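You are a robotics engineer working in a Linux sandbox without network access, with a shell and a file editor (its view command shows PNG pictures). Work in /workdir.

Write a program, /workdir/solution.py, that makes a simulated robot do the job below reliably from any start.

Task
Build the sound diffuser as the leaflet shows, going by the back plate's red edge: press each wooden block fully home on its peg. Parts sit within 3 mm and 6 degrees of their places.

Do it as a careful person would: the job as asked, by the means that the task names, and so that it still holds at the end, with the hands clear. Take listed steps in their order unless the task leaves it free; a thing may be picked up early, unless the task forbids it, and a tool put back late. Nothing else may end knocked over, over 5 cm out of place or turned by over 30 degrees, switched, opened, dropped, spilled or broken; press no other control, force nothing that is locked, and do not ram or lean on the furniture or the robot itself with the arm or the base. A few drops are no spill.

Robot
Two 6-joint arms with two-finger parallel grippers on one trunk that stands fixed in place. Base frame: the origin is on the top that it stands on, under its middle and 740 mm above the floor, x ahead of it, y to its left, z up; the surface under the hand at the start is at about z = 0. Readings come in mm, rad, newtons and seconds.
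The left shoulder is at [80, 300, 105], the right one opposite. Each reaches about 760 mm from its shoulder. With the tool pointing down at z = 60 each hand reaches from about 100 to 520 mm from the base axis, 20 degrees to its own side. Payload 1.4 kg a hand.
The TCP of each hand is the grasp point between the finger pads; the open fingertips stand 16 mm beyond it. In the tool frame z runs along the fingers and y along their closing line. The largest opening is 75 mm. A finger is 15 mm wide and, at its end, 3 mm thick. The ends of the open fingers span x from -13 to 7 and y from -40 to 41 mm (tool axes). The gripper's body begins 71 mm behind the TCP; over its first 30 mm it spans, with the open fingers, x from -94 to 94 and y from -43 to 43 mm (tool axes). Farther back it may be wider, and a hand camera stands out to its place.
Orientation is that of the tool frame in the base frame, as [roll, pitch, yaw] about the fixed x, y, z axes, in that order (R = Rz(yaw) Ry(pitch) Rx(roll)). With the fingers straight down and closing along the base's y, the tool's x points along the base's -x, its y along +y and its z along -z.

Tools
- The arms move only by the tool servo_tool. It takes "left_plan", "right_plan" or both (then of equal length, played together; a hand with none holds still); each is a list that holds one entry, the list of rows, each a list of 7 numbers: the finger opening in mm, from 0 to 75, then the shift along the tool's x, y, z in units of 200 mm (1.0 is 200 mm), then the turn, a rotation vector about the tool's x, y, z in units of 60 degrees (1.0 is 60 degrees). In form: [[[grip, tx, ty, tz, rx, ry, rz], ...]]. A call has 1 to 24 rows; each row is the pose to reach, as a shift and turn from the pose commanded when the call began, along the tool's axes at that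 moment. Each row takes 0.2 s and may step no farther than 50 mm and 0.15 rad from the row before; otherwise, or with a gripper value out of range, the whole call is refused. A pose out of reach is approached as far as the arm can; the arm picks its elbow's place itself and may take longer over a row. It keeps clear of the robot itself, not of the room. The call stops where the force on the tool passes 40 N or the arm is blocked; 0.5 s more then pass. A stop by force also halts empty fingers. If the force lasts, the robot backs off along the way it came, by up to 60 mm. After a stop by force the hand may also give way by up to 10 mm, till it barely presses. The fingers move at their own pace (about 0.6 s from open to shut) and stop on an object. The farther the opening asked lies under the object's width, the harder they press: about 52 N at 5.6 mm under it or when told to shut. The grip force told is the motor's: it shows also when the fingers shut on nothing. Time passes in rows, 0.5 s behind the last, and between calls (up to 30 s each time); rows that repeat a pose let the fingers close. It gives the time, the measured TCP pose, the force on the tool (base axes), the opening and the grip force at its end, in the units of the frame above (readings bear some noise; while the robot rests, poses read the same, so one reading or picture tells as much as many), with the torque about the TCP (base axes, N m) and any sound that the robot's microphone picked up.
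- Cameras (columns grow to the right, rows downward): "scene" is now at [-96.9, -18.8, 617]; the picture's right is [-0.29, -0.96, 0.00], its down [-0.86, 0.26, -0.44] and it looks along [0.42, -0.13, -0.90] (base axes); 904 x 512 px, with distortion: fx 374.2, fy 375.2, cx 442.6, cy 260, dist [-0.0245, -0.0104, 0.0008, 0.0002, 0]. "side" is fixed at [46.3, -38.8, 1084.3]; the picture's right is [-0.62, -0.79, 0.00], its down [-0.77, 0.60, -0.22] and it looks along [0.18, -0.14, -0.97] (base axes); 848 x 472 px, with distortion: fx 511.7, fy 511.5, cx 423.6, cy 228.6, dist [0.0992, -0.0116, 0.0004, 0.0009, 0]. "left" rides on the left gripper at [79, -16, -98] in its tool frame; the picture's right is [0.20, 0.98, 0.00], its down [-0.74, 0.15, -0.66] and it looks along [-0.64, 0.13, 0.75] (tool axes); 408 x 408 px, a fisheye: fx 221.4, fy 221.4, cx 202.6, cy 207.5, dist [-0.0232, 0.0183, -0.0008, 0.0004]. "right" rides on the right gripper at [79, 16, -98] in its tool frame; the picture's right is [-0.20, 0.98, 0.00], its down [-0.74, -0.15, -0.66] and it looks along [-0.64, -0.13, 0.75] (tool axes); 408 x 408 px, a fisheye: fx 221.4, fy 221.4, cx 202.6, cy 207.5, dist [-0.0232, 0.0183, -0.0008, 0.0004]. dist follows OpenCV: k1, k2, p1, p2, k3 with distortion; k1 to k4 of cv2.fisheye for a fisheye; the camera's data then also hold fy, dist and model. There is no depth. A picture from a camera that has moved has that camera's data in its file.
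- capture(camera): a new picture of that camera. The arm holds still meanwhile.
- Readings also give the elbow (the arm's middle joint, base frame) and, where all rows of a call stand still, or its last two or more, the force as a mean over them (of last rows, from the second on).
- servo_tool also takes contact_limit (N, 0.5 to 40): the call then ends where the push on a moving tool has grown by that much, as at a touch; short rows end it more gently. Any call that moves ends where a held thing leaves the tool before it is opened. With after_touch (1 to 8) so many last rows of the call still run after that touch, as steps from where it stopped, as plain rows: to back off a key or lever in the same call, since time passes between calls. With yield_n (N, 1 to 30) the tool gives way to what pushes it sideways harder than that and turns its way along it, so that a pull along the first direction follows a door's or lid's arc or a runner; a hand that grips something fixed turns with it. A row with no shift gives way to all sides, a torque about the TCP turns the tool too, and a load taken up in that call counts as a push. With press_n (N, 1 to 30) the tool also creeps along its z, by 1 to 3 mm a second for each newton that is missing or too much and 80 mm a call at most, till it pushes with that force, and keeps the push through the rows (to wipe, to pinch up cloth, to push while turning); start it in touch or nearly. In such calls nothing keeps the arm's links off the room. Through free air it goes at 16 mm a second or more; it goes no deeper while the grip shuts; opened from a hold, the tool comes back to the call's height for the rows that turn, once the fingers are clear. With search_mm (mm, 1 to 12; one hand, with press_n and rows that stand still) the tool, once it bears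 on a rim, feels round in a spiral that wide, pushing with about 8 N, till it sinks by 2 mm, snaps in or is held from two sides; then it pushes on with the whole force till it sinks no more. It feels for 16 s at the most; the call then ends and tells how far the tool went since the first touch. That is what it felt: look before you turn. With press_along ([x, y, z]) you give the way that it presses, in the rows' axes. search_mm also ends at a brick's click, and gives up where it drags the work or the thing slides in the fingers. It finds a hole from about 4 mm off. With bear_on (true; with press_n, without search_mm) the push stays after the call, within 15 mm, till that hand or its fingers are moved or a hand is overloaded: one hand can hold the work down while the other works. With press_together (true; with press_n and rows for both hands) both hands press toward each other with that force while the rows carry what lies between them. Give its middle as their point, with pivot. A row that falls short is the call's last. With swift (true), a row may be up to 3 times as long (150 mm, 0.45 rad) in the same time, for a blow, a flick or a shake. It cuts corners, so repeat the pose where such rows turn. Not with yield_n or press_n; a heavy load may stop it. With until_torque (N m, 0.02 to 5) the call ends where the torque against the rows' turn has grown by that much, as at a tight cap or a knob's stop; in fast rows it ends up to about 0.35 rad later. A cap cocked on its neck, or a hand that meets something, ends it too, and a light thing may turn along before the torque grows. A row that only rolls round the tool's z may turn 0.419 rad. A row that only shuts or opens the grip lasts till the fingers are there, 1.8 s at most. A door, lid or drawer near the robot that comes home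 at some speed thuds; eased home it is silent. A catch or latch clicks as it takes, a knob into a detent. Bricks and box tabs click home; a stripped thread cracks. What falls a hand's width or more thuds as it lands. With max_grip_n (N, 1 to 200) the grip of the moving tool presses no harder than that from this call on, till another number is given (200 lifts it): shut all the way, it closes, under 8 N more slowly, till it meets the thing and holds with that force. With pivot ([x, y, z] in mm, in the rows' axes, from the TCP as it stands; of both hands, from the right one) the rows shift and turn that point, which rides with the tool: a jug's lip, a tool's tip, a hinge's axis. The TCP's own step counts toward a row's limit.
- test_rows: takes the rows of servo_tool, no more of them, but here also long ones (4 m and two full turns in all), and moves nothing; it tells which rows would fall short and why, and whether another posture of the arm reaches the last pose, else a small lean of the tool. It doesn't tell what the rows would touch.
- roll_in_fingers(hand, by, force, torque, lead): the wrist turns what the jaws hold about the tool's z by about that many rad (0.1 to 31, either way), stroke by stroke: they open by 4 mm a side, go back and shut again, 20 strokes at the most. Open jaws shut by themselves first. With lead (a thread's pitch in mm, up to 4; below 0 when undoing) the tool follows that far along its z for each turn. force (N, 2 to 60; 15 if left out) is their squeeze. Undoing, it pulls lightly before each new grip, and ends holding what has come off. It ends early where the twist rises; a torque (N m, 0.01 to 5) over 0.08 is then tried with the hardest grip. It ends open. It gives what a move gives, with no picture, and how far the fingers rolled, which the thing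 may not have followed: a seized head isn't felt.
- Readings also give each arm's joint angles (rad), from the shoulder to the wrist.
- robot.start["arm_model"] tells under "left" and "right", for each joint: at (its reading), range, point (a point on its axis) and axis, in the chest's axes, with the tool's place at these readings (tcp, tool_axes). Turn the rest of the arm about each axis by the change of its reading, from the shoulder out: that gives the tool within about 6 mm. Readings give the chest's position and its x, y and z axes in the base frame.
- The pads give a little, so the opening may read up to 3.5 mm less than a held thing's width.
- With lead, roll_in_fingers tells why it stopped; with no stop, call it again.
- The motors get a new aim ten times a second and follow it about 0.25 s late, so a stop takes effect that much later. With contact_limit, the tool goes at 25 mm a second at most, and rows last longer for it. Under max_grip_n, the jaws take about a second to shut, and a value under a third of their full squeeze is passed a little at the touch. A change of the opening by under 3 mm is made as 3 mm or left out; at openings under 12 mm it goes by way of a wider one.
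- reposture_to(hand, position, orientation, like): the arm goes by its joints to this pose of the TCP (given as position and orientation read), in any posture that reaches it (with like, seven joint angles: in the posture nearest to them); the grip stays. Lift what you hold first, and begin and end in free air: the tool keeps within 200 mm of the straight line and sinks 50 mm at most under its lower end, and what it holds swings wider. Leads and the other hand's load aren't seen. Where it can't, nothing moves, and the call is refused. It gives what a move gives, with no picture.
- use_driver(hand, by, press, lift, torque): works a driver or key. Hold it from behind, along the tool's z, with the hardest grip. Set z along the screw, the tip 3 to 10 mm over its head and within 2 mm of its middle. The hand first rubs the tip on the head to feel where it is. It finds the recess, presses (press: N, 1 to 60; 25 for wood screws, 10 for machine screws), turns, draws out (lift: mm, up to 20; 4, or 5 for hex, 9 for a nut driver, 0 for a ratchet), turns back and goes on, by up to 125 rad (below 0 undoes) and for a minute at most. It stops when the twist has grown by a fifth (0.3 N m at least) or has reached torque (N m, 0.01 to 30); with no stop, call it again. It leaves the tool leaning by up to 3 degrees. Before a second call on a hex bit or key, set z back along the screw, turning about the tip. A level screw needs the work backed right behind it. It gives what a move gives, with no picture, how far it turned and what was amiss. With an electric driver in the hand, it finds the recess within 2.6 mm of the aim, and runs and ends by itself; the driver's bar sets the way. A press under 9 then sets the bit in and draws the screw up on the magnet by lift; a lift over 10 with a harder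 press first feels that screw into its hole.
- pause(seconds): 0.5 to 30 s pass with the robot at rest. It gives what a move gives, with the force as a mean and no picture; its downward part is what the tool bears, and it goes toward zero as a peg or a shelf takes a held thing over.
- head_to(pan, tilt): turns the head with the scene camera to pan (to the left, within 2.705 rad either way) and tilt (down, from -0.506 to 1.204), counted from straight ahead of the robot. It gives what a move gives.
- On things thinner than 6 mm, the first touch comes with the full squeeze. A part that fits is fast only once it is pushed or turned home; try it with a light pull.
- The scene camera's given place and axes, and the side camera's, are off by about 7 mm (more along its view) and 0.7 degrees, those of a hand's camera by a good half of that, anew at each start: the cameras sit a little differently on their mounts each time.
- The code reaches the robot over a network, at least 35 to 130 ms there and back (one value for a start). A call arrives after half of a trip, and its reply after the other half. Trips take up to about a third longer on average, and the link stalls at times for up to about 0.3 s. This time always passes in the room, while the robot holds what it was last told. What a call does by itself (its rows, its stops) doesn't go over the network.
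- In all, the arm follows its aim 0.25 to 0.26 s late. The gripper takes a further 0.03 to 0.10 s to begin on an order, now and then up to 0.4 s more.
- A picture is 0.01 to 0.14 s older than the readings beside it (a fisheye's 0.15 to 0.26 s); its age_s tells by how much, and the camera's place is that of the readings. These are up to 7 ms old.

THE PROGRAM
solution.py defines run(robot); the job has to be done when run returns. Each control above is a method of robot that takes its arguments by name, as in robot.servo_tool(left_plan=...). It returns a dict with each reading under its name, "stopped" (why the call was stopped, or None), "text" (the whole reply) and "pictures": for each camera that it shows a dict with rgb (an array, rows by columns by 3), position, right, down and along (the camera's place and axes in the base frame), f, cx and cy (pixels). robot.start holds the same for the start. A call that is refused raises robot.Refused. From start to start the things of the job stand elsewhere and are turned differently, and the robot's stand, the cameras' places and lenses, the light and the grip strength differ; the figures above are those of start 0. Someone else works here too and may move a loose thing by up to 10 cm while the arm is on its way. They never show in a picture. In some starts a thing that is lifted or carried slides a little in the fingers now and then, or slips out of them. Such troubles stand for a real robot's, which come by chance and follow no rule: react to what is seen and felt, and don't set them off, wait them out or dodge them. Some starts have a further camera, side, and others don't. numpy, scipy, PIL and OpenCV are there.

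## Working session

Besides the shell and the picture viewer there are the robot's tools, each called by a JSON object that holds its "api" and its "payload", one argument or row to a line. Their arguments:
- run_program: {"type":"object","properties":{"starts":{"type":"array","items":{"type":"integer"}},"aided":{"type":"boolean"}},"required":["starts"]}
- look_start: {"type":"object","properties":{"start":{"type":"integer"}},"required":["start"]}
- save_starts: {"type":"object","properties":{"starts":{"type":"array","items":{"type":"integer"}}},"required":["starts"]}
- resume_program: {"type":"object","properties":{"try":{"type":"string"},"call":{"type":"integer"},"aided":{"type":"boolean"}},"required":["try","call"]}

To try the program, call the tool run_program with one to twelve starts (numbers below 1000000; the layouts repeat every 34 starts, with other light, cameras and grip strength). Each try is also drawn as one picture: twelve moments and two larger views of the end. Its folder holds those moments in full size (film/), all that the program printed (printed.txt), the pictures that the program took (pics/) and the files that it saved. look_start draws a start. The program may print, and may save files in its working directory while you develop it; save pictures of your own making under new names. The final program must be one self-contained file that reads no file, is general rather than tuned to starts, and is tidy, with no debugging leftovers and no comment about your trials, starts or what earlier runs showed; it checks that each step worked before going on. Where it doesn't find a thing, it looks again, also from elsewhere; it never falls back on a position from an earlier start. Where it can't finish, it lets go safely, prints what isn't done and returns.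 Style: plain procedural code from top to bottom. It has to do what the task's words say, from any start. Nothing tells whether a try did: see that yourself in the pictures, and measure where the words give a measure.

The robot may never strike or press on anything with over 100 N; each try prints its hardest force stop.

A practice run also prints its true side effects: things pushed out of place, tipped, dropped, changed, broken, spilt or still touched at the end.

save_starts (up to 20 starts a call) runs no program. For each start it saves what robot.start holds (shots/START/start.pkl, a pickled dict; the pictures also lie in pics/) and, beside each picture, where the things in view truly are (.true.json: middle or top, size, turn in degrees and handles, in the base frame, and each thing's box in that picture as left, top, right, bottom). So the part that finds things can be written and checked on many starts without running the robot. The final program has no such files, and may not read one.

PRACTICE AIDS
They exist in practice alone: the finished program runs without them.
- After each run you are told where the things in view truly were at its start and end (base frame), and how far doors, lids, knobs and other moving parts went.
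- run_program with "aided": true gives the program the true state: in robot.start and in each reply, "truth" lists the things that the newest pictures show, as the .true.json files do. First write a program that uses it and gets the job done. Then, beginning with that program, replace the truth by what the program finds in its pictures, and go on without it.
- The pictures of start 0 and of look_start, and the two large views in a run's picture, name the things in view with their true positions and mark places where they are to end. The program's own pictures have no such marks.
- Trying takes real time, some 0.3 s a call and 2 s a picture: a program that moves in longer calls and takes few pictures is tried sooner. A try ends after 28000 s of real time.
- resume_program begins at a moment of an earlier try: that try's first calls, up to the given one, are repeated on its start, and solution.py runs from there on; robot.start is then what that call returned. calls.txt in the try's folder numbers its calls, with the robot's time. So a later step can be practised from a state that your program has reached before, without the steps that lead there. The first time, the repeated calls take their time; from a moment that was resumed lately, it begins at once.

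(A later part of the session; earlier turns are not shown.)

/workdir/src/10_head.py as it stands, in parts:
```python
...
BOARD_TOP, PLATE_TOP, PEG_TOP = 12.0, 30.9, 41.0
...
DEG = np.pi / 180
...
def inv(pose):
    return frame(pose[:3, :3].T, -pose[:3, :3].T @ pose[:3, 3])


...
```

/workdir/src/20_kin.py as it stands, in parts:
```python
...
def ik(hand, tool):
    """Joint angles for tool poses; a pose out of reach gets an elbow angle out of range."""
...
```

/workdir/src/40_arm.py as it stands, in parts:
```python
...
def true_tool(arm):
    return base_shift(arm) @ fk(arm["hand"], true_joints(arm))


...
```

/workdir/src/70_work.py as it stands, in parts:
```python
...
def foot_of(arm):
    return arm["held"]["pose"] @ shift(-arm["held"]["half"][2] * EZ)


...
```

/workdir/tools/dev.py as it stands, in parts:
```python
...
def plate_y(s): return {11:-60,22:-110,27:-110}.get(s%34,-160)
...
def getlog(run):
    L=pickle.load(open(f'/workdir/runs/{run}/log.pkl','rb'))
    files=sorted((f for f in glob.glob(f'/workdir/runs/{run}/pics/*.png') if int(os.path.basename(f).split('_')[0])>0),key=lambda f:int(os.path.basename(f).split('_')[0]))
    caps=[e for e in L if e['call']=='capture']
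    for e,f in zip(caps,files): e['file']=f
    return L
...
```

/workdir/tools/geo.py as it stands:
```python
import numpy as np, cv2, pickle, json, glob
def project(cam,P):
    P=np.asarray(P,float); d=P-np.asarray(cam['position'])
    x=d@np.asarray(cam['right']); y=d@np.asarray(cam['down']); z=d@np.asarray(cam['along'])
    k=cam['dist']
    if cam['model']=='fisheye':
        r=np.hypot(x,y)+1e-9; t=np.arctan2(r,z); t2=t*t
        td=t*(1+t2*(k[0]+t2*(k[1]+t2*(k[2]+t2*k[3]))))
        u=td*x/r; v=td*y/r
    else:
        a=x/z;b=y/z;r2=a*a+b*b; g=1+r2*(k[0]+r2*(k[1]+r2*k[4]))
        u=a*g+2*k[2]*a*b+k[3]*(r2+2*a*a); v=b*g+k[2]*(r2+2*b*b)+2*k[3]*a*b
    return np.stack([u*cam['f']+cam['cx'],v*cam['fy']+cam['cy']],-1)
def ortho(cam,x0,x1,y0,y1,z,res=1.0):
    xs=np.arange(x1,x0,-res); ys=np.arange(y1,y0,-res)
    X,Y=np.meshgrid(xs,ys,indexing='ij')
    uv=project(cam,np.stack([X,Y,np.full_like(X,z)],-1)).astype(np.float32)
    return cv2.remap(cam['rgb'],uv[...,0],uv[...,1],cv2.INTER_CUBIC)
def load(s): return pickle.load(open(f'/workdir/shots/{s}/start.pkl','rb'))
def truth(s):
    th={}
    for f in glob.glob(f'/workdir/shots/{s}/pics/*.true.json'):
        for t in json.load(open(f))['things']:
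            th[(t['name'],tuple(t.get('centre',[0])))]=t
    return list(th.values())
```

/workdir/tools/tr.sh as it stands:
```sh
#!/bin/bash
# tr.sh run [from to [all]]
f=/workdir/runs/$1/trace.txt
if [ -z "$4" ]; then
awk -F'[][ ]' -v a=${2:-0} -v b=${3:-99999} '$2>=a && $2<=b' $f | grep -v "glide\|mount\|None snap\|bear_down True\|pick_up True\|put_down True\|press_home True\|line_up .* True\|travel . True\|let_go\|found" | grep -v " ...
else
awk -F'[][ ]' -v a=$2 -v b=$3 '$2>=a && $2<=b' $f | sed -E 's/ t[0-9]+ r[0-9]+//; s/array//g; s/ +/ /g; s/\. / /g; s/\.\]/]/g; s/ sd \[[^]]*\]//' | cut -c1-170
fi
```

View /workdir/v/a.png

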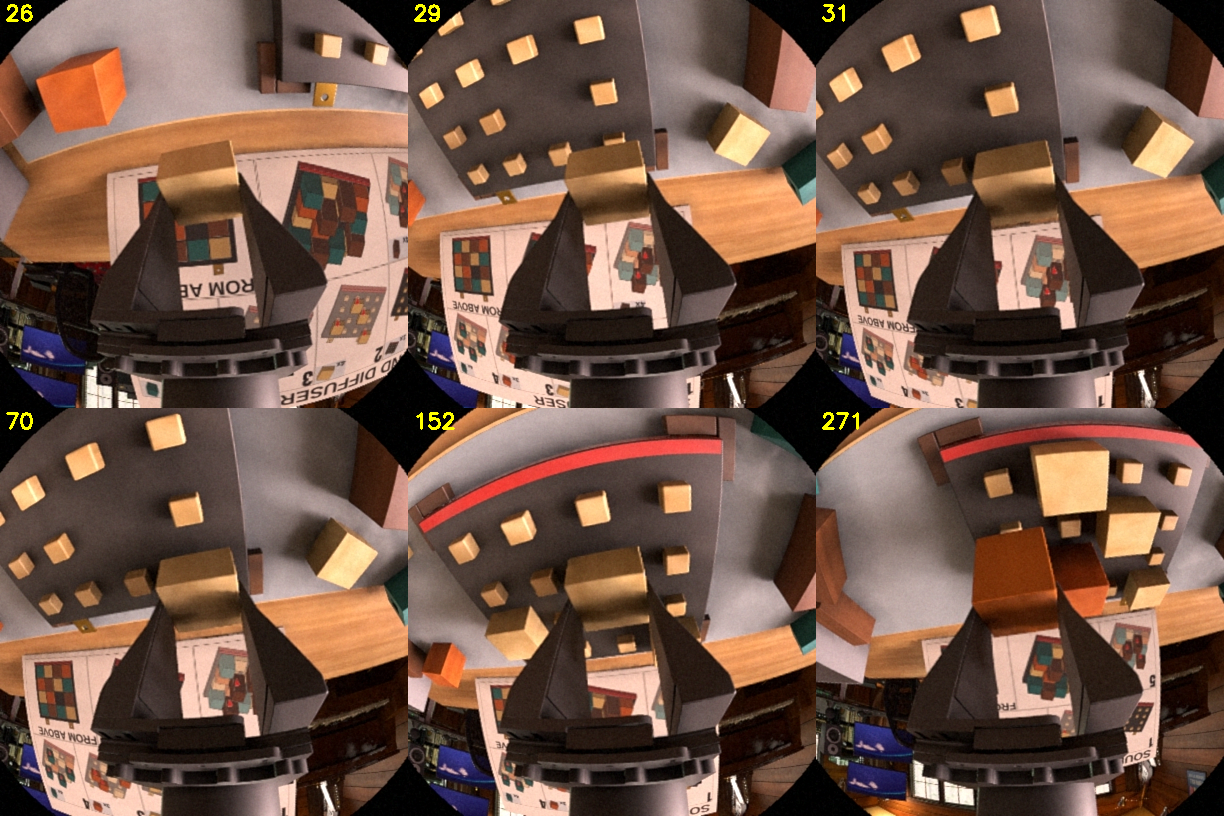

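```bash
cd /workdir && tools/tr.sh 012_start11 | cut -c1-150; echo; tools/tr.sh 012_start25 | cut -c1-150
```

```text
[16] survey 4
[16] PLAN (0, 0) beige [439 85 25] z [-0 0 1] sock 2.8 left cost 1.1 lean 20 -> (0, 0) lean 20
[42] line_up 14.5 False [ 2 -1.6 -23.2 179.4 -0 -2 ]
[43] press_home False
[50] avoid False
[50] put_down False
[76] survey 4
[76] PLAN (0, 0) beige [403 268 24] z [-0 -0 1] sock 0.6 left cost 1.0 lean 10 -> (0, 0) lean 10
[86] ! servo_tool ['play', 'follow', 'travel', 'come_over', 'press_home'] stopped in row 18 (left hand): the held thing left the tool; the commanded p
[87] travel l False [373 6 103] off [-2.1 0.2 -0.7 -0.3 0.1 0.1]
[87] avoid False
[87] press_home False
[103] survey 4
[103] PLAN (0, 0) beige [ 356 -209 25] z [-0 -0 1] sock 2.8 right cost 1.1 lean 20 -> (0, 0) lean 20
[132] PLAN (1, 3) beige [ 280 -230 25] z [-0 -0 1] sock 5.5 right cost 0.5 lean 10 -> (1, 3) lean 10
[151] PLAN (2, 1) beige [ 165 -241 23] z [-0.4 -0 0.9] sock 4.5 left cost 2.8 lean 38 -> (([341., 268., 24]), ([0., 0., 1])) lean 50
[174] PLAN (2, 1) beige [340 270 24] z [0 0 1] sock 6.4 left cost 0.8 lean 10 -> (2, 1) lean 10
[202] PLAN (3, 2) teal [396 169 33] z [-1 0.2 -0 ] sock 2.6 left cost 4.4 lean 30 -> (([321., 268., 50]), ([0., 0., 1])) lean 60
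[220] PLAN (3, 2) beige [378 81 25] z [ 0 -0 -1] sock 10.7 left cost 4.1 lean 40 -> (([ 211., -222., 33]), ([ 0.5, -0.9, 0 ])) lean 50
[240] PLAN (3, 2) beige [ 207 -224 33] z [ 0.5 -0.9 0 ] sock 22.0 right cost 2.7 lean 0 -> (([ 211., -222., 33]), ([-0.9, 0.5, 0 ])) lean 0
[248] avoid False
[248] pick_up False
[261] survey 5
[261] PLAN (3, 2) beige [ 215 -224 34] z [ 0.5 -0.9 -0 ] sock 3.2 right cost 3.5 lean 0 -> (([ 401., -232., 33]), ([-0., -1., 0])) lean 0
[279] PLAN (3, 2) beige [ 400 -233 33] z [-0 -1 0] sock 13.9 right cost 2.5 lean 50 -> (([ 271., -222., 24]), ([0., 0., 1])) lean 40
[300] PLAN (3, 2) beige [ 269 -223 24] z [0 0 1] sock 17.5 right cost 0.4 lean 10 -> (3, 2) lean 10
[337] PLAN (1, 2) orange [ 381 -309 37] z [-0 -0 1] sock 5.2 right cost 0.4 lean 20 -> (1, 2) lean 20
[371] PLAN (2, 3) orange [173 168 37] z [-0 -0 1] sock 2.3 right cost 0.6 lean 20 -> (2, 3) lean 20
[400] PLAN (3, 0) orange [ 203 -389 37] z [0 0 1] sock 2.8 right cost 0.7 lean 10 -> (3, 0) lean 10
[428] PLAN (0, 1) teal [323 270 50] z [-0 -0 1] sock 3.3 left cost 1.1 lean 30 -> (0, 1) lean 30
[464] PLAN (0, 3) teal [252 196 33] z [ 1 -0.2 0 ] sock 0.3 left cost 2.9 lean 20 -> (([401., 258., 33]), ([0., 1., 0])) lean 20
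[466] inspect_ends None
[466] PLAN (0, 3) teal [252 195 33] z [ 1 -0.2 -0 ] sock 2.5 left cost 2.9 lean 20 -> (([401., 258., 33]), ([0., 1., 0])) lean 20
[485] PLAN (0, 3) teal [400 259 33] z [0 1 0] sock 12.9 left cost 1.7 lean 30 -> (([ 341., -242., 50]), ([0., 0., 1])) lean 60
[508] PLAN (0, 3) teal [ 341 -244 50] z [0 0 1] sock 12.9 right cost 0.4 lean 20 -> (0, 3) lean 20
[528] line_up 14.5 False [ 4 -0.4 -11.3 -1.1 0.1 -1.6]
[537] line_up 14.5 False [ 3.9 -0 -10.5 -0.9 -1.1 -1.1]
[551] PLAN (2, 0) teal [182 71 33] z [1 0 0] sock 2.8 left cost 2.1 lean 0 -> (([311., 238., 33]), ([0., 1., 0])) lean 0
[569] PLAN (2, 0) teal [309 238 33] z [0 1 0] sock 13.4 left cost 0.9 lean 50 -> (2, 0) lean 40
[616] PLAN (3, 3) None
[627] survey 4
[627] PLAN (3, 3) None
[637] survey 4
[637] PLAN (3, 3) None
[646] survey 4
[646] PLAN (3, 3) None
[657] survey 4
[657] PLAN (3, 3) None
[669] survey 4
[669] PLAN (3, 3) None
[679] survey 4
[680] END [(0, 0), (0, 1), (0, 3), (1, 2), (1, 3), (2, 0), (2, 1), (2, 3), (3, 0), (3, 2)]

[16] survey 4
[16] PLAN (0, 0) beige [ 371 -329 25] z [-0 -0 1] sock 1.8 right cost 0.7 lean 10 -> (0, 0) lean 10
[38] PLAN (1, 3) beige [ 279 -306 25] z [ 0 -0 1] sock 5.6 right cost 0.4 lean 10 -> (1, 3) lean 10
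[47] avoid False
[47] pick_up False
[60] survey 4
[60] PLAN (1, 3) beige [ 279 -305 25] z [-0 0 1] sock 3.5 right cost 0.4 lean 21 -> (1, 3) lean 20
[82] line_up 14.5 False [ -0.1 0.5 -25.3 -0.4 -179.9 0.3]
[83] press_home False
[109] survey 4
[109] PLAN (1, 3) beige [ 359 -343 24] z [-0 -0 1] sock 1.4 right cost 0.4 lean 10 -> (1, 3) lean 10
[131] PLAN (2, 1) beige [376 -3 24] z [-0 0 1] sock 2.6 right cost 0.5 lean 20 -> (2, 1) lean 20
[152] PLAN (3, 2) beige [ 185 -324 26] z [-0 0 1] sock 3.2 right cost 0.6 lean 10 -> (3, 2) lean 10
[173] PLAN (1, 2) orange [ 377 -442 37] z [-0 0 1] sock 4.3 right cost 0.4 lean 20 -> (1, 2) lean 20
[199] PLAN (2, 3) orange [200 87 37] z [-0 0 1] sock 2.4 right cost 0.4 lean 20 -> (2, 3) lean 20
[231] PLAN (3, 0) orange [ 129 -495 21] z [-0.9 -0.4 0 ] sock 0.1 right cost 1.8 lean 50 -> (3, 0) lean 40
[233] inspect_ends None
[233] PLAN (3, 0) orange [ 129 -495 21] z [-0.9 -0.4 0 ] sock 0.1 right cost 1.8 lean 50 -> (3, 0) lean 40
[235] inspect_ends None
[235] PLAN (3, 0) orange [ 129 -493 22] z [-0.9 -0.4 0 ] sock 1.0 right cost 1.6 lean 50 -> (3, 0) lean 40
[243] avoid False
[243] pick_up False
[257] survey 4
[257] PLAN (3, 0) orange [ 132 -495 21] z [-0.3 0.9 0 ] sock 0.3 right cost 2.9 lean 30 -> (([ 205., -492., 37]), ([0., 0., 1])) lean 60
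[259] inspect_ends None
[259] PLAN (3, 0) orange [ 133 -495 21] z [-0.3 0.9 0 ] sock 0.3 right cost 3.0 lean 30 -> (([ 205., -492., 37]), ([0., 0., 1])) lean 60
[262] inspect_ends None
[262] PLAN (3, 0) orange [ 133 -495 21] z [-0.3 0.9 0 ] sock 0.3 right cost 3.0 lean 30 -> (([ 205., -492., 37]), ([0., 0., 1])) lean 60
[265] avoid False
[265] PLAN (3, 0) orange [ 133 -495 21] z [-0.3 0.9 0 ] sock 0.3 right cost 3.0 lean 20 -> (([ 205., -492., 33]), ([-1., 0., 0])) lean 20
[267] avoid False
[267] PLAN (3, 0) orange [ 133 -495 21] z [-0.3 0.9 0 ] sock 0.3 right cost 4.5 lean 20 -> (([ 205., -492., 33]), ([-1., 0., 0])) lean 20
[269] avoid False
[269] PLAN (3, 0) orange [ 133 -495 21] z [-0.3 0.9 0 ] sock 0.3 right cost 4.5 lean 30 -> (([ 205., -492., 37]), ([0., 0., 1])) lean 60
[271] avoid False
[271] PLAN (3, 0) orange [ 133 -495 21] z [-0.3 0.9 0 ] sock 0.3 right cost 6.0 lean 20 -> (([ 205., -492., 33]), ([-1., 0., 0])) lean 20
[273] avoid False
[273] PLAN (3, 0) orange [ 133 -495 21] z [-0.3 0.9 0 ] sock 0.3 right cost 6.0 lean 30 -> (([ 205., -492., 37]), ([0., 0., 1])) lean 60
[275] avoid False
[275] PLAN (3, 0) orange [ 133 -495 21] z [-0.3 0.9 0 ] sock 0.3 right cost 7.5 lean 20 -> (([ 205., -492., 33]), ([-1., 0., 0])) lean 20
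[277] avoid False
[277] PLAN (3, 0) orange [ 133 -495 21] z [-0.3 0.9 0 ] sock 0.3 right cost 7.5 lean 30 -> (([ 205., -492., 37]), ([0., 0., 1])) lean 60
[279] avoid False
[279] PLAN (3, 0) orange [ 133 -495 21] z [-0.3 0.9 0 ] sock 0.3 right cost 9.0 lean 20 -> (([ 205., -492., 33]), ([-1., 0., 0])) lean 20
[281] avoid False
[281] PLAN (3, 0) orange [ 133 -495 21] z [-0.3 0.9 0 ] sock 0.3 right cost 9.0 lean 30 -> (([ 205., -492., 37]), ([0., 0., 1])) lean 60
[283] avoid False
[283] PLAN (3, 0) orange [ 133 -495 21] z [-0.3 0.9 0 ] sock 0.3 right cost 10.5 lean 20 -> (([ 205., -492., 33]), ([-1., 0., 0])) lean 20
[285] avoid False
[285] PLAN (3, 0) orange [ 133 -495 21] z [-0.3 0.9 0 ] sock 0.3 right cost 10.5 lean 30 -> (([ 205., -492., 37]), ([0., 0., 1])) lean 60
[287] avoid False
[287] PLAN (3, 0) orange [ 133 -495 21] z [-0.3 0.9 0 ] sock 0.3 right cost 12.0 lean 20 -> (([ 205., -492., 33]), ([-1., 0., 0])) lean 20
[289] avoid False
[289] PLAN (3, 0) orange [ 133 -495 21] z [-0.3 0.9 0 ] sock 0.3 right cost 12.0 lean 30 -> (([ 205., -492., 37]), ([0., 0., 1])) lean 60
[291] avoid False
[291] PLAN (3, 0) orange [ 133 -495 21] z [-0.3 0.9 0 ] sock 0.3 right cost 13.5 lean 20 -> (([ 205., -492., 33]), ([-1., 0., 0])) lean 20
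[293] avoid False
[293] PLAN (3, 0) orange [ 133 -495 21] z [-0.3 0.9 0 ] sock 0.3 right cost 13.5 lean 30 -> (([ 205., -492., 37]), ([0., 0., 1])) lean 60
[295] avoid False
[295] PLAN (3, 0) orange [ 133 -495 21] z [-0.3 0.9 0 ] sock 0.3 right cost 15.0 lean 20 -> (([ 205., -492., 33]), ([-1., 0., 0])) lean 20
[297] avoid False
[297] PLAN (3, 0) orange [ 133 -495 21] z [-0.3 0.9 0 ] sock 0.3 right cost 15.0 lean 30 -> (([ 205., -492., 37]), ([0., 0., 1])) lean 60
[299] avoid False
[299] PLAN (3, 0) orange [ 133 -495 21] z [-0.3 0.9 0 ] sock 0.3 right cost 16.5 lean 20 -> (([ 205., -492., 33]), ([-1., 0., 0])) lean 20
[301] avoid False
[302] END [(0, 0), (1, 2), (1, 3), (2, 1), (2, 3), (3, 2)]
```

```bash
cd /workdir && tools/tr.sh 012_start5 | cut -c1-150 | awk '{ if ($0 ~ /PLAN/ && $0 ~ /-> \([0-3], [0-3]\)/) print substr($0,1,32) " " $NF; else print }' | head -70
```

```text
[17] survey 4
[17] PLAN (0, 0) beige [ 422 -33 10
[29] line_up 14.5 False [ 0.2 1.5 -26.3 179.8 0.8 -0.4]
[30] press_home False
[53] survey 4
[53] PLAN (0, 0) beige [ 370 -35 10
[74] PLAN (1, 3) beige [ 270 -33 20
[93] PLAN (2, 1) beige [ 168 -30 10
[95] avoid False
[95] PLAN (2, 1) beige [ 168 -30 0
[97] avoid False
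[97] PLAN (2, 1) beige [ 168 -307 24] z [-0 -0 1] sock 5.7 right cost 1.9 lean 19 -> (([ 361., -354., 24]), ([0., 0., 1])) lean 20
[114] PLAN (2, 1) beige [ 360 -3 10
[135] PLAN (3, 2) beige [346 5 25] z [-0 -0 1] sock 1.4 left cost 2.4 lean 0 -> (([351., 6., 24]), ([0., 0., 1])) lean 0
[153] PLAN (3, 2) beige [352 8 2 10
[181] PLAN (1, 2) orange [194 70 20
[202] PLAN (2, 3) orange [ 397 - 20
[228] PLAN (3, 0) orange [ 194 - 10
[251] PLAN (0, 1) teal [198 2 50 20
[284] PLAN (0, 3) teal [ 194 -41 20
[315] PLAN (2, 0) teal [419 82 33] z [-0.7 -0.7 0 ] sock 3.9 left cost 1.6 lean 40 -> (([351., 16., 50]), ([0., 0., 1])) lean 50
[333] PLAN (2, 0) teal [354 18 5 20
[364] PLAN (3, 3) teal [280 135 33] z [-1 0.3 0 ] sock 4.8 left cost 2.7 lean 10 -> (([391., 146., 33]), ([-0., -1., 0])) lean 10
[368] avoid False
[368] pick_up False
[380] survey 5
[380] PLAN (3, 3) teal [253 90 33] z [-1 0.2 0 ] sock 0.3 left cost 2.6 lean 20 -> (([341., 116., 33]), ([0., 1., 0])) lean 20
[382] inspect_ends None
[382] PLAN (3, 3) teal [255 90 33] z [-1 0.2 0 ] sock 1.5 left cost 2.6 lean 20 -> (([341., 116., 33]), ([0., 1., 0])) lean 20
[401] PLAN (3, 3) teal [338 118 33] z [0 1 0] sock 6.6 left cost 1.4 lean 50 -> (([321., 56., 50]), ([0., 0., 1])) lean 40
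[421] PLAN (3, 3) teal [322 57 5 20
[448] PLAN (0, 2) brown [271 4 6 30
[489] line_up 14.5 False [ -0.7 1.2 -99.8 -1.1 177.4 -2.1]
[490] press_home False
[514] survey 4
[514] PLAN (0, 2) brown [242 5 6 30
[567] PLAN (1, 0) brown [ 270 -4 30
[587] line_up 14.5 False [ 0.2 0.4 -101.4 -179.5 -1.9 -0.3]
[588] press_home False
[612] survey 4
[612] PLAN (1, 0) brown [241 -6  30
[631] line_up 32.0 False [-26 0.3 -36.3 -1.7 6.7 0.2]
[634] line_up 32.0 False [-34.9 -0.8 -31.1 -1.1 8.6 -0.9]
[637] line_up 32.0 False [-41.5 -6.8 -33.6 -2.1 12.7 1.4]
[640] line_up 32.0 False [-36.2 -10.5 -32.1 -2.4 8.3 0.7]
[641] avoid False
[641] press_home False
[663] survey 4
[663] PLAN (1, 0) brown [196 165 40
[697] PLAN (2, 2) brown [ 279 -4 40
[699] inspect_ends None
[699] PLAN (2, 2) brown [ 279 -4 40
[748] ! servo_tool ['play', 'bear_down', 'press_home', 'carry_out', 'build'] stopped in row 3 (right hand): the force on the tool passed its limit at 
[751] bear_down False
[755] seat_error 1.2701994816519997
[764] bear_down False
[766] tamp None
[766] PLAN (3, 1) brown [ 358 -336 33] z [ 1 -0.1 0 ] sock 5.7 right cost 1.9 lean 1 -> (([ 231., -404., 33]), ([-0.9, -0.5, 0 ])) lean 0
[773] avoid False
[773] pick_up False
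[789] survey 5
[789] PLAN (3, 1) brown [ 355 -340 29] z [ 1 -0.2 -0 ] sock 4.8 right cost 2.1 lean 1 -> (([ 231., -404., 33]), ([-0.9, -0.5, 0 ])) lean 0
[804] look r FAILED sup 0.00/3 held [38.9 0.7 7.3] 0.83
[807] PLAN (3, 1) brown [ 231 -4 40
[817] avoid False
[817] pick_up False
[830] survey 4
[830] PLAN (3, 1) brown [ 231 -402 32] z [-0.9 -0.5 0 ] sock 0.2 right cost 1.8 lean 39 -> (([ 321., -454., 62]), ([0., 0., 1])) lean 50
[832] inspect_ends None
[832] PLAN (3, 1) brown [ 232 -404 31] z [-0.9 -0.5 0 ] sock 1.4 right cost 1.8 lean 38 -> (([ 321., -454., 62]), ([0., 0., 1])) lean 50
```

```bash
cd /workdir && python3 - <<'P'
import sys; sys.path.insert(0,'tools')
from dev import *
for run in ('011_start0','012_start25','012_start3','012_start5','012_start22','012_start11','012_start1'):
    L=getlog(run); seen=set()
    for i,e in enumerate(L):
        if e['call']=='test_rows' and 'fall short' in e['text']:
            t=e['text'][:330]
            k=t[:60]
            if k not in seen: seen.add(k); print(run,i,t)
P
```

```text
011_start0 95 right hand would fall short: row 2 (row 2: the arm would meet the robot's body; short by 21.0 mm and 0.017 rad; no clear posture reaches the last pose from here; it does with the tool turned by [-0.244, 0.105, 0.017] rad about the base axes)
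012_start25 265 right hand would fall short: row 1, 2, 3 (row 1: the arm would meet the robot's body; short by 7.0 mm and 0.0 rad; no clear posture reaches the last pose from here; it does with the tool turned by [-0.07, 0.227, -0.105] rad about the base axes)
012_start25 267 right hand would fall short: row 3 (row 3: the arm would meet the robot's body; short by 29.0 mm and 0.017 rad; no clear posture reaches the last pose from here; it does with the tool turned by [-0.07, 0.244, -0.07] rad about the base axes)
012_start3 86 right hand would fall short: row 2 (row 2: the arm would meet the robot's body; short by 5.0 mm and 0.0 rad; no clear posture reaches the last pose from here; it does with the tool turned by [-0.227, -0.035, 0.122] rad about the base axes)
012_start3 679 right hand would fall short: row 1, 2 (row 1: the arm would meet the robot's body; short by 12.0 mm and 0.017 rad; another posture of the arm reaches the last pose)
012_start5 95 right hand would fall short: row 2 (row 2: the arm would meet the robot's body; short by 22.0 mm and 0.0 rad; no clear posture reaches the last pose from here; it does with the tool turned by [-0.244, 0.07, 0.017] rad about the base axes)
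012_start5 97 right hand would fall short: row 1, 2 (row 1: the arm would meet the robot's body; short by 15.0 mm and 0.0 rad; no clear posture reaches the last pose from here; it does with the tool turned by [-0.122, 0.227, 0.017] rad about the base axes)
```

```bash
cd /workdir && tools/tr.sh 012_start5 612 645 all; python3 - <<'P'
import sys; sys.path.insert(0,'tools')
from dev import *
L=getlog('012_start5')
last=None
for i,e in enumerate(L):
    for t in e.get('truth') or []:
        if 'plate' in t['name']:
            k=np.round(t.get('middle',t.get('centre')))
            if last is None or np.abs(k-last).max()>1: print(i,e['call'],k,t.get('yaw'),t.get('tilt')); last=k
P
```

```text
[612] look r miss [ 0.9 -0.7 -1.2 0 0.1 0.2] sup 0.81/1 
[612] found 3 in 4 least 0.71
[612] survey 4
[612] PLAN (1, 0) brown [241 -6 62] z [-0 -0 1] sock 1.9 right cost 0.5 lean 30 -> (1, 0) lean 30
[614] travel r True [239 -9 164] off [ 3.2 1.7 4.3 1 -0.9 -0.1]
[616] look r miss [-0.3 -1.5 1.4 -0.8 -0.7 0.2] sup 0.85/1 
[617] glide True off [ 1.6 -1.4 -0.2 -0.2 -0.8 -0.4] push [-0.2 1 0.4 -0.7 0.7 0.6] F [-0 1 1]
[618] look r miss [ 0.3 -0.1 0.4 -0.1 0 0.1] sup 0.87/1 
[619] glide True off [-0 0.4 0.9 0.1 0.1 -0 ] push [-0.2 0.7 0.9 -1.1 0.6 0.6] F [-0 0 2]
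[621] glide True off [ 2.7 3.2 -0.2 0.9 -0.5 -0.3] push [-0.1 0.8 -1.7 1.9 0.5 0.4] F [-2 -3 -3]
[622] mount [ 0 -0.1 0.3] [-5.3 0.2 0.5 0.2 -0.2 -0.1]
[622] pick_up True
[623] travel r True [316 -96 239] off [-0.9 -1.4 -0.1 -0.4 0.8 0 ]
[625] look r miss [-1.5 0.8 2.6 0.8 0.1 0.3] sup 0.81/1 held [21.5 -0.1 43.2] 0.79
[626] glide True off [-0.3 0.1 -3.9 -0.5 0.6 -0.1] push [-0.2 -1.2 0.5 -1.1 -1 -0.5] F [3 4 2]
[627] look r miss [-0.2 -0.9 0.3 -0.1 0.1 -0 ] sup 0.79/1 held [21.7 -0.1 43.6] 0.84
[629] look r miss [ 0.7 0.4 -0.3 0.2 -0 0 ] sup 0.81/1 held [21.8 -0.1 43.7] 0.81
[629] line_up 82.0 True [ 0.5 -0 1.2 0.1 0.1 -0.1]
[630] glide True off [17.4 -2.8 35.5 2.1 -7.7 -0.3] push [0.1 1.9 2.7 1.3 3.4 1.4] F [ 1 -1 12]
[631] look r miss [ 0.6 0.1 -0.6 0.3 0.2 -0.1] sup 0.71/1 held [24.5 -0.5 40.7] 0.39
[631] line_up 32.0 False [-26 0.3 -36.3 -1.7 6.7 0.2]
[632] glide True off [-1.6 4.2 -7.7 0.6 2.2 0.3] push [ 0.3 0.5 -1.3 0.9 0.3 1 ] F [-3 -2 -4]
[633] glide True off [22.5 -2.4 29 1.1 -7.3 -1.7] push [0.9 1.9 3.2 2.5 4.2 2 ] F [ 5 -2 13]
[634] look r miss [-0 -0 -0.1 0.2 0.1 0.1] sup 0.65/1 held [24.3 0.4 38.7] 0.48
[634] line_up 32.0 False [-34.9 -0.8 -31.1 -1.1 8.6 -0.9]
[635] glide True off [-3.2 9.8 -8.7 0.9 2.2 0.2] push [ 0.4 0 -0.9 1.2 0.5 0.7] F [-3 -4 -4]
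[636] glide True off [21.2 4.2 28.6 1.8 -7.6 -0.3] push [0 2 2.9 4.5 3.7 1.9] F [ 4 1 12]
[637] look r miss [ 0.3 0.1 0.2 0.1 0 -0.1] sup 0.60/1 held [20.3 0.8 37.6] 0.50
[637] line_up 32.0 False [-41.5 -6.8 -33.6 -2.1 12.7 1.4]
[638] glide True off [-2.3 4.1 -7.7 0.8 2 -0.5] push [ 0.2 0.6 -1.4 1.2 0.7 0.8] F [-3 -4 -4]
[639] glide True off [22.4 7.3 30.9 2.7 -8.5 -0.5] push [-0.2 2.5 3.1 4.9 3.7 0 ] F [ 3 1 12]
[640] look r miss [ 0.5 -0.3 0.2 -0.1 -0 0 ] sup 0.61/1 held [20.3 0.6 37.1] 0.52
[640] line_up 32.0 False [-36.2 -10.5 -32.1 -2.4 8.3 0.7]
[641] glide True off [-2.1 3.4 -7.8 0 2.1 0.5] push [-0.1 0.4 -1.1 1 0.7 -0.1] F [-4 -4 -4]
[641] avoid False
[641] press_home False
[642] glide True off [ 3.3 2.3 5 1.1 -1.1 0.1] push [-0 0.8 -1 1.9 0.6 0.1] F [-3 -3 -4]
[644] travel r True [ 364 -325 144] off [-5.3 0.8 -0.2 0.2 1.2 -0.3]
9 servo_tool [ 306. -160.   27.] -90.0 0
751 servo_tool [ 308. -156.   44.] -87.0 5
752 servo_tool [ 309. -156.   32.] -88.0 3
```

```bash
cd /workdir && tools/tr.sh 012_start5 722 752 all | grep -v " look "; python3 - <<'P'
import sys; sys.path.insert(0,'tools')
from dev import *
def dump(run,a,b):
    L=getlog(run)
    for i in range(a,b):
        e=L[i]
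        if e['call']=='servo_tool':
            print(i,e['stack'][1],np.round(e['right_position'],1),np.round(e['right_contact_force'],0),e['right_width'],e.get('heard'),(e['stopped'] or '')[:300],[ (t.get('middle',t.get('centre'))) for t in e.get('truth') or [] if 'plate' in t['name']])
dump('012_start5',746,753)
dump('012_start1',247,254)
P
```

```text
[723] line_up 82.0 True [ 0.8 -1.4 0.2 0.1 -0.5 -0.1]
[724] glide True off [ 1.1 -0.9 -0.3 0.3 -0.3 0.2] push [-0.1 -0.4 0.1 -1 -1.3 -0.2] F [1 3 1]
[727] line_up 57.0 True [ 0.6 -0.7 1.3 -0.2 -0.1 -1.2]
[728] glide True off [ 1.5 -1 1.7 -0 -0.1 -0.6] push [ 0.3 -0.9 0.8 -1.6 -0.6 0.3] F [2 0 3]
[731] line_up 32.0 True [-0.6 0.3 -1.4 0.3 -0.1 -0.2]
[732] glide True off [-1.1 0.8 -1.3 -0.1 0.2 0.4] push [ 0.3 -1 0.7 -1.5 0.4 0.5] F [2 2 1]
[735] line_up 14.5 True [-0.4 0.5 0.9 -0.4 -0.2 -0.2]
[736] glide True off [-1.2 -1.3 9.3 0.7 -0.8 -0.2] push [ 0.3 0.3 1.6 -2.8 -1 0.9] F [-1 -1 8]
[737] glide True off [ 1.2 2.3 -3.9 0.4 -0.3 -0.4] push [ 0 0.4 -2.1 1.8 -0.8 0.3] F [-0 -2 -2]
[738] glide True off [-2.2 -0.1 -4.8 -0.2 0.3 -0.1] push [-0.5 0.6 0.2 -1.2 0.7 -0.8] F [-1 -0 2]
[745] line_up 14.5 True [-1 0 -0.2 -0.3 0.7 0.7]
[745] ! servo_tool ['play', 'follow', 'glide', 'press_home', 'carry_out'] None snap
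[746] glide True off [0.1 0.1 0.3 0.1 0.2 0.2] push [-0.3 0.4 0.9 -1.5 0.4 -0.5] F [-4 3 7]
[748] ! servo_tool ['play', 'bear_down', 'press_home', 'carry_out', 'build'] stopped in row 3 (right hand): the force on the tool passed its limit at 42 N (the readings a
[751] bear_down False
746 follow [ 273.4 -190.3  119.9] [-4.  3.  7.] 41.4 snap  [[307.0, -160.0, 27.0]]
747 bear_down [ 271.3 -194.8  114. ] [-2.  1. 30.] 41.4 None  [[307.0, -160.0, 26.0]]
748 bear_down [ 271.4 -196.7  113.7] [-2.  2. 39.] 41.4 None  [[307.0, -160.0, 26.0]]
749 bear_down [ 271.  -191.6  116.3] [-2.  2.  2.] 41.4 None stopped in row 3 (right hand): the force on the tool passed its limit at 42 N (the readings are from after the stop); the commanded pose is now the measured one [[307.0, -160.0, 27.0]]
750 bear_down [ 270.5 -200.3  114.6] [10.  8. 32.] 41.4 None  [[307.0, -160.0, 26.0]]
751 bear_down [ 265.8 -186.8  135.4] [ 3.  4. -9.] 41.4 None  [[308.0, -156.0, 44.0]]
752 set_grip [ 298.7 -179.5  176.5] [-0. -1. -1.] 53.4 None  [[309.0, -156.0, 32.0]]
247 follow [ 316.8 -175.7   91.4] [-4. -3. -3.] 41.2 None  [[306.0, -160.0, 27.0]]
248 follow [ 318.1 -175.4   81.7] [0. 2. 9.] 41.2 None  [[306.0, -160.0, 27.0]]
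249 bear_down [ 315.1 -175.2   74.4] [-2.  1. 28.] 41.2 None  [[306.0, -160.0, 26.0]]
250 bear_down [ 314.6 -175.2   72.8] [ 0.  1. 38.] 41.2 None  [[306.0, -160.0, 26.0]]
251 bear_down [ 317.  -174.8   80.3] [-0. -0.  9.] 41.2 None stopped in row 3 (right hand): the force on the tool passed its limit at 44 N (the readings are from after the stop); the commanded pose is now the measured one [[306.0, -160.0, 27.0]]
252 bear_down [ 316.6 -175.9   78.3] [-0. -1.  7.] 41.2 snap stopped in row 4 (right hand): the force on the tool passed its limit at 52 N (the readings are from after the stop); the commanded pose is now the measured one [[306.0, -160.0, 27.0]]
253 set_grip [ 317.2 -176.8   79.3] [-0. -1. -0.] 53.1 None  [[306.0, -160.0, 27.0]]
```

```bash
cd /workdir && python3 - <<'P'
import sys; sys.path.insert(0,'tools')
from dev import *
for run in ('011_start0','012_start25','012_start3','012_start5','012_start22','012_start11','012_start1'):
    L=getlog(run); out=[]
    for i,e in enumerate(L):
        if e['call']=='servo_tool' and 'snap' in str(e.get('heard')):
            h='right' if 'right_plan' in e['kw'] else 'left'
            k=0; j=i
            while L[j]['stack'][1]=='bear_down': k+=1; j-=1
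            held=e['job']['arms'][h]['held']
            out.append('%s%s:%d/%.0f'%(h[0],held['kind'][:2] if held else '--',k,e[h+'_contact_force'][2]))
    print(run,' '.join(out))
L=getlog('012_start5'); print(L[750]['text'][:900]); print(np.round(L[750]['kw']['right_plan'],3)); print(np.round(L[751]['kw']['right_plan'],3))
L=getlog('012_start1'); print(L[252]['text'][:1500])
P
```

```text
011_start0 rbe:1/26 rbe:1/28 rbe:1/26 rbe:1/27 ror:1/25 ror:1/22 ror:1/28 rte:1/27 rte:1/27 rte:1/25 rte:1/24 rbr:1/24 rbr:1/27 rbr:1/24 rbr:1/29
012_start25 rbe:1/28 rbe:1/28 rbe:1/29 rbe:1/28 ror:1/28 ror:1/27
012_start3 rbe:1/29 rbe:1/26 rbe:1/27 rbe:1/28 ror:1/27 ror:1/26 ror:1/28 rte:1/22 rte:2/29 rte:1/22 rte:1/27 rbr:1/23 rbr:1/26 rbr:1/26 rbr:1/28
012_start5 rbe:1/26 rbe:1/28 rbe:1/26 rbe:1/28 ror:1/26 ror:1/26 ror:1/28 rte:1/28 rte:1/26 rte:1/29 rte:1/23 rbr:1/28 rbr:1/28 rbr:0/7 rbr:1/30
012_start22 rbe:1/27 rbe:1/25 rbe:1/26 rbe:1/27 ror:1/26 ror:1/27 ror:1/27 rte:1/27 rte:1/27 lte:1/22 rte:1/28 rbr:1/27 rbr:1/21 rbr:2/33 rbr:1/27
012_start11 rbe:1/27 rbe:1/28 lbe:1/24 rbe:1/24 ror:1/27 ror:1/26 ror:1/26 lte:1/25 rte:1/25 lte:1/29
012_start1 rbe:1/27 rbe:1/23 rbe:1/26 rbe:1/27 ror:4/7
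t: 971.0
left_position: [300.4, 384.5, 193.2]
left_orientation: [-3.098, 0.403, -2.775]
left_contact_force: [-0.4, 0.2, 0.4]
left_moment: [0.01, 0.02, 0.01]
left_width: 60.3
left_finger_force: 0.0
left_joint angles: [-0.367, -0.236, 0.0, 1.768, 1.206, 1.527, 0.0]
left_elbow: [20.9, 285.0, 362.2]
right_position: [270.5, -200.3, 114.6]
right_orientation: [-3.04, 0.594, -3.065]
right_contact_force: [9.8, 8.5, 31.7]
right_moment: [-0.48, -0.51, 0.16]
right_width: 41.4
right_finger_force: 53.0
right_joint angles: [0.632, -0.456, 0.0, 2.265, 0.86, 1.958, 0.492]
right_elbow: [-17.9, -357.1, 342.0]
right hand out of reach, approached as far as the arm can: row 7 (row 7: the arm would meet the robot's body; short by 28.0 mm and 0.122 rad)
right joints allow a turn about the tool's z of: [0.0, -0.175]
chest position: [0.0, -0.2, 104.9]
chest axes: [[1.0, 0.0, 0.0003], [0.0, 1.0, -0.0002], [-0.0003
[[[ 0.    0.13 -0.06 -0.04  0.03  0.12 -0.03]
  [ 0.    0.25 -0.11 -0.08  0.07  0.23 -0.06]
  [ 0.    0.38 -0.17 -0.12  0.1   0.34 -0.08]
  [ 0.    0.51 -0.22 -0.15  0.14  0.46 -0.11]
  [ 0.    0.63 -0.28 -0.19  0.17  0.57 -0.14]
  [ 0.    0.76 -0.33 -0.23  0.2   0.69 -0.17]
  [ 0.    0.89 -0.39 -0.27  0.24  0.8  -0.2 ]
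  [ 0.    1.01 -0.44 -0.31  0.27  0.92 -0.22]
  [ 0.    1.01 -0.44 -0.31  0.27  0.92 -0.22]
  [ 0.    1.01 -0.44 -0.31  0.27  0.92 -0.22]]]
[[[ 0.   -0.11  0.02 -0.1  -0.04 -0.12  0.03]
  [ 0.   -0.22  0.04 -0.19 -0.07 -0.23  0.06]
  [ 0.   -0.33  0.05 -0.29 -0.11 -0.35  0.09]
  [ 0.   -0.43  0.07 -0.39 -0.14 -0.47  0.11]
  [ 0.   -0.54  0.09 -0.48 -0.18 -0.58  0.14]
  [ 0.   -0.65  0.1  -0.58 -0.21 -0.7   0.17]
  [ 0.   -0.76  0.12 -0.67 -0.25 -0.82  0.2 ]
  [ 0.   -0.87  0.14 -0.77 -0.28 -0.94  0.23]
  [ 0.   -0.87  0.14 -0.77 -0.28 -0.94  0.23]]]
t: 395.1
left_position: [298.3, 385.3, 198.6]
left_orientation: [-3.133, 0.415, -2.813]
left_contact_force: [-0.6, -0.3, 0.1]
left_moment: [0.02, 0.03, -0.03]
left_width: 74.9
left_finger_force: 0.1
left_joint angles: [-0.353, -0.246, 0.0, 1.756, 1.218, 1.552, -0.023]
left_elbow: [18.0, 285.0, 360.8]
right_position: [316.6, -175.9, 78.3]
right_orientation: [-3.121, 0.129, -1.59]
right_contact_force: [-0.5, -1.4, 7.0]
right_moment: [0.28, -0.05, 0.12]
right_width: 41.2
right_finger_force: 51.8
right_joint angles: [0.524, 0.07, 0.0, 1.923, 1.063, 1.473, -1.021]
right_elbow: [93.1, -281.1, 368.0]
right joints allow a turn about the tool's z of: [3.316, -1.047]
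chest position: [-0.2, -0.1, 105.0]
chest axes: [[1.0, 0.0, 0.0001], [0.0, 1.0, 0.0], [-0.0001, 0.0, 1.0]]
head pan, tilt: [-0.298, 1.051]
heard: snap
stops so far: 2, the hardest at 52 N
stopped in row 4 (right hand): the force on the tool passed its limit at 52 N (the readings are from after the stop); the commanded pose is now the measured one
```

```bash
cd /workdir && cat >> tools/dev.py <<'E'
def near_truth(e,kind,xy):
    c=[t for t in e.get('truth') or [] if t['name'].startswith(kind) and 'block' in t['name']]
    if not c: return None
    return min(c,key=lambda t:np.linalg.norm(np.array(t['centre'][:2])-xy))
def dump(L,a,b,kind,xy,h='right'):
    for i in range(a,b):
        e=L[i]
        if e['call']=='servo_tool':
            t=near_truth(e,kind,np.array(xy))
            print(i,e['stack'][1],np.round(e[h+'_position'],1),np.round(e[h+'_contact_force'],0),np.round(e[h+'_moment'],1),e.get('heard') or '','STOP' if e['stopped'] else '',t and (t['centre'],t['yaw'],t['tilt']))
E
python3 - <<'P'
import sys; sys.path.insert(0,'tools')
from dev import *
L=getlog('012_start1'); print(L[248]['truth'][0]); dump(L,243,254,'orange',(318,-183))
L=getlog('012_start5'); dump(L,732,749,'brown',(273,-183))
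P
```

```text
{'name': 'orange diffuser block', 'centre': [318.0, -181.0, 57.0], 'size': [42.0, 42.0, 50.0], 'yaw': 0.0, 'tilt': 5, 'foot_top_z': [30.0, 84.0]}
243 follow [ 317.8 -175.2   94.7] [-3. -3. -2.] [-0.   0.1  0. ]   ([318.0, -183.0, 70.0], -1.0, 5)
245 follow [ 318.  -178.6   94.1] [5. 3. 0.] [-0.   0.  -0.1]   ([318.0, -184.0, 69.0], -1.0, 3)
247 follow [ 316.8 -175.7   91.4] [-4. -3. -3.] [ 0.1 -0.   0.1]   ([317.0, -183.0, 66.0], -1.0, 5)
248 follow [ 318.1 -175.4   81.7] [0. 2. 9.] [0.1 0.1 0.1]   ([318.0, -181.0, 57.0], 0.0, 5)
249 bear_down [ 315.1 -175.2   74.4] [-2.  1. 28.] [ 0.4 -0.1  0.1]   ([318.0, -181.0, 56.0], 0.0, 4)
250 bear_down [ 314.6 -175.2   72.8] [ 0.  1. 38.] [0.3 0.  0.1]   ([318.0, -181.0, 56.0], 0.0, 3)
251 bear_down [ 317.  -174.8   80.3] [-0. -0.  9.] [0.  0.1 0. ]  STOP ([318.0, -182.0, 56.0], 0.0, 3)
252 bear_down [ 316.6 -175.9   78.3] [-0. -1.  7.] [ 0.3 -0.   0.1] snap STOP ([318.0, -182.0, 55.0], -1.0, 1)
253 set_grip [ 317.2 -176.8   79.3] [-0. -1. -0.] [ 0.  0. -0.]   ([318.0, -183.0, 55.0], 0.0, 0)
732 follow [ 271.7 -187.7  132.7] [2. 2. 1.] [-0.1  0.   0. ]   ([273.0, -181.0, 93.0], -177.0, 0)
734 follow [ 273.8 -191.2  133.2] [1. 2. 2.] [-0.   0.1  0.1]   ([274.0, -183.0, 93.0], -179.0, 0)
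736 follow [ 272.3 -191.1  128.8] [-1. -1.  8.] [-0.1  0.4  0. ]   ([274.0, -184.0, 89.0], -179.0, 1)
737 follow [ 272.9 -189.8  140.7] [-0. -2. -2.] [0.1 0.  0. ]   ([275.0, -182.0, 101.0], -180.0, 1)
738 follow [ 271.3 -191.1  129.5] [-1. -0.  2.] [-0.1  0.  -0.1]   ([272.0, -184.0, 90.0], -179.0, 0)
740 follow [ 272.1 -190.8  132.4] [ 0.  1. -2.] [ 0.   0.1 -0. ]   ([274.0, -184.0, 92.0], -179.0, 1)
742 follow [ 273.2 -190.7  133.5] [-1. -0. -3.] [0.  0.1 0. ]   ([275.0, -183.0, 94.0], 179.0, 1)
744 follow [ 273.1 -190.7  134.5] [-0.  1. -3.] [-0.1  0.1 -0. ]   ([275.0, -183.0, 95.0], 180.0, 1)
746 follow [ 273.4 -190.3  119.9] [-4.  3.  7.] [-0.5 -0.2 -0.4] snap  ([274.0, -183.0, 80.0], -179.0, 1)
747 bear_down [ 271.3 -194.8  114. ] [-2.  1. 30.] [-0.5 -0.  -0.4]   ([274.0, -183.0, 80.0], -179.0, 1)
748 bear_down [ 271.4 -196.7  113.7] [-2.  2. 39.] [-0.3 -0.2 -0.3]   ([274.0, -183.0, 80.0], -179.0, 1)
```

```bash
cd /workdir && cat > tools/evalseat.py <<'E'
import sys; sys.path.insert(0,'tools')
from dev import *
rows=[]
for run in sys.argv[1:]:
    L=getlog(run); s=int(run.split('start')[1]); y0=plate_y(s); out=[]
    for i,e in enumerate(L):
        if e['call']=='servo_tool' and e['stack'][1:4]==['follow','glide','press_home'] and L[i-1]['call']=='capture' and 'line_up' in L[i-1]['stack']:
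            h='right' if 'right_plan' in e['kw'] else 'left'; job=e['job']; arm=job['arms'][h]
            if arm['held'] is None: continue
            P=true_tool(arm)@arm['held']['pose']; rel=inv(job['plate'])@P
            true_c=np.array([295.3,y0,0])+rel[:3,3]
            t=near_truth(L[i-1],arm['held']['kind'],true_c[:2])
            if t is None: continue
            d=np.array(t['centre'])-true_c; tilt=np.arccos(min(1,abs(rel[2,2])))/DEG
            yaw=(np.arctan2(rel[1,0],rel[0,0])/DEG-t['yaw']+45)%90-45
            if np.abs(d).max()<10: rows.append(np.r_[d,yaw,tilt,t['tilt']]); out.append('%d%s%s %.0f/%d'%(i,h[0],arm['held']['kind'][:2],tilt,t['tilt']))
    print(run,' | '.join(out))
rows=np.array(rows); print('mean',rows.mean(0),'sd',rows.std(0),'max',np.abs(rows).max(0))
E
python3 tools/evalseat.py 011_start0 012_start25 012_start3 012_start5 012_start22 012_start11 012_start1
```

```text
011_start0 39rbe 0/0 | 89rbe 1/1 | 133rbe 0/0 | 178ror 0/1 | 202ror 0/1 | 223ror 0/1 | 253rte 0/1 | 300rte 0/0 | 347rte 0/1 | 415rte 1/1 | 461rbr 0/1 | 488rbr 0/1
012_start25 34rbe 0/1 | 127rbe 0/1 | 148rbe 0/1 | 169rbe 1/1 | 195ror 0/0 | 227ror 0/1
012_start3 37rbe 0/1 | 58rbe 0/1 | 80rbe 0/1 | 170rbe 1/1 | 210ror 0/1 | 237ror 0/1 | 330ror 0/1 | 353rte 0/1 | 439rte 0/1 | 487rte 0/1 | 543rbr 0/1 | 590rbr 1/0 | 729rbr 1/0
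012_start5 70rbe 1/0 | 89rbe 0/1 | 131rbe 1/1 | 177rbe 0/0 | 198ror 0/0 | 224ror 1/2 | 247ror 0/1 | 274rte 1/0 | 280rte 0/0 | 305rte 0/0 | 311rte 0/1 | 360rte 0/0 | 444rte 0/0 | 693rbr 0/0 | 736rbr 0/0 | 746rbr 1/1 | 890rbr 1/3
012_start22 81rbe 0/0 | 102rbe 0/1 | 128rbe 0/1 | 173rbe 0/1 | 281ror 0/2 | 307ror 1/1 | 332rte 0/0 | 533rte 0/0 | 588lte 0/1 | 657rte 0/0 | 691rbr 0/0 | 697rbr 0/0 | 728rbr 0/0
012_start11 37lbe 1/1 | 120rbe 2/1 | 128rbe 0/2 | 147rbe 0/2 | 198lbe 1/1 | 396ror 0/1 | 424ror 0/1 | 547rte 0/1 | 598lte 0/0 | 612lte 0/1
012_start1 113rbe 0/0 | 132rbe 1/2 | 191rbe 1/0 | 214rbe 0/1
mean [ 0.3  -0.18 -0.56 -0.28  0.43  0.75] sd [0.67 0.41 0.51 0.87 0.34 0.63] max [2.02 1.33 1.99 3.05 1.97 3.  ]
```

```bash
cd /workdir && cat > tools/fine.py <<'E'
import sys; sys.path.insert(0,'tools')
from dev import *
np.set_printoptions(precision=1)
L=getlog(sys.argv[1])
for i in range(int(sys.argv[2]),int(sys.argv[3])):
    e=L[i]
    if e['call']!='servo_tool': continue
    h='right' if 'right_plan' in e['kw'] else 'left'; job=e['job']; arm=job['arms'][h]; nxt=L[i+1]['job']['arms'][h]
    q0=ik(h,arm['read']); q1=ik(h,nxt['read']); a0=ik(h,arm['aim']); a1=ik(h,nxt['aim'])
    s=''
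    if arm['held'] is not None:
        P=inv(job['plate'])@true_tool(arm)@foot_of(arm); s='foot %s tilt %s'%((P[:3,3]-(0,0,PLATE_TOP)+(22.5+22.5,22.5+22.5,0))%(45,45,1e3)-(22.5,22.5,0),P[:2,2]/DEG)
    print(i,e['stack'][2][:5],s,'| daim',(a1-a0)/DEG,'dq',(q1-q0)/DEG,'push',(a1-q1)/DEG)
print('friction',arm['friction']/DEG, 'windup',arm['errors'][12:18].round(2).tolist())
E
python3 tools/fine.py 012_start1 228 249
```

```text
228 trave foot [10.8 10.3 19.5] tilt [-1.3  0.4] | daim [ 45.1  -6.4   1.5  13.3   8.9 -56. ] dq [ 45.1  -7.7  -0.2  15.3   7.4 -55.2] push [ 0.3  0.3  0.7 -0.6  0.6 -0.4]
231 glide foot [-0.6 -3.1 57.7] tilt [1.3 1.6] | daim [-1.  -2.7  7.6 -8.   1.   1.3] dq [-0.4 -1.3  7.5 -7.7  0.8  0.6] push [-0.4 -1.1  0.7 -0.7  0.6  0.4]
233 line_ foot [-1.3  1.4 29.2] tilt [0.4 0.3] | daim [-0.2  0.   0.   0.  -1.6 -1.5] dq [-0.3 -0.  -0.  -0.  -0.4 -1. ] push [-0.3 -1.   0.7 -0.6 -0.6 -0.2]
235 glide foot [ 0.8 -0.3 29.2] tilt [0.3 0.4] | daim [ 0.  -0.3  3.6 -3.8  1.8  1. ] dq [ 0.1 -0.1  3.4 -3.6  0.3  0.4] push [-0.4 -1.2  1.  -0.8  0.8  0.3]
237 line_ foot [ 0.1  2.2 16. ] tilt [-0.7 -3.9] | daim [ 2.9  4.2 -4.   3.4 -4.9  1.9] dq [ 2.2  2.2 -1.7  1.6 -3.3  1.7] push [ 0.4  0.8 -1.4  0.9 -0.9  0.5]
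239 line_ foot [-0.9  0.7 17. ] tilt [ 0.2 -1.7] | daim [ 0.3  0.   0.  -1.9 -0.7  0.6] dq [ 0.4  0.3 -0.2 -0.4 -0.9  0.8] push [ 0.3  0.6 -1.1 -0.6 -0.7  0.4]
241 line_ foot [ 1.6  0.1 17.1] tilt [-0.8 -0.3] | daim [ 0.   0.   0.   2.   1.9 -1.1] dq [ 0.   0.1 -0.1  0.7  0.8 -0.3] push [ 0.3  0.6 -1.1  0.6  0.3 -0.3]
243 line_ foot [-3.   1.5 15.2] tilt [ 0.9 -1.7] | daim [ 0.8  0.6 -0.3 -1.7 -3.   2.8] dq [ 0.8  0.5 -0.3 -0.6 -2.1  2.4] push [ 0.3  0.7 -1.1 -0.5 -0.7  0.1]
245 line_ foot [ 0.5  0.5 15. ] tilt [-0.5  2.3] | daim [-2.6 -3.   3.  -0.6  3.9 -2.9] dq [-1.9 -1.   0.9 -0.5  2.5 -2.4] push [-0.4 -1.2  0.9 -0.5  0.6 -0.4]
247 line_ foot [-0.   0.8 17.3] tilt [ 0.  -2.7] | daim [ 2.5  3.3 -2.7  1.7 -3.8  2.2] dq [ 1.9  1.5 -0.8  0.6 -2.5  1.7] push [ 0.2  0.7 -1.   0.6 -0.9  0.2]
248 glide foot [-0.6  1.1 14.9] tilt [ 0.1 -0.1] | daim [-1.   0.6  4.9 -4.7 -0.1  0. ] dq [-0.1  0.3  1.9 -2.6  0.   0.1] push [-0.6  1.   1.9 -1.5 -1.   0.1]
friction [[0.3 0.7 0.9 0.6 0.5 0.2]
 [0.4 1.1 1.1 0.6 0.8 0.4]] windup [0.5, 0.06, 0.07, 0.12, 0.2, 0.21]
```

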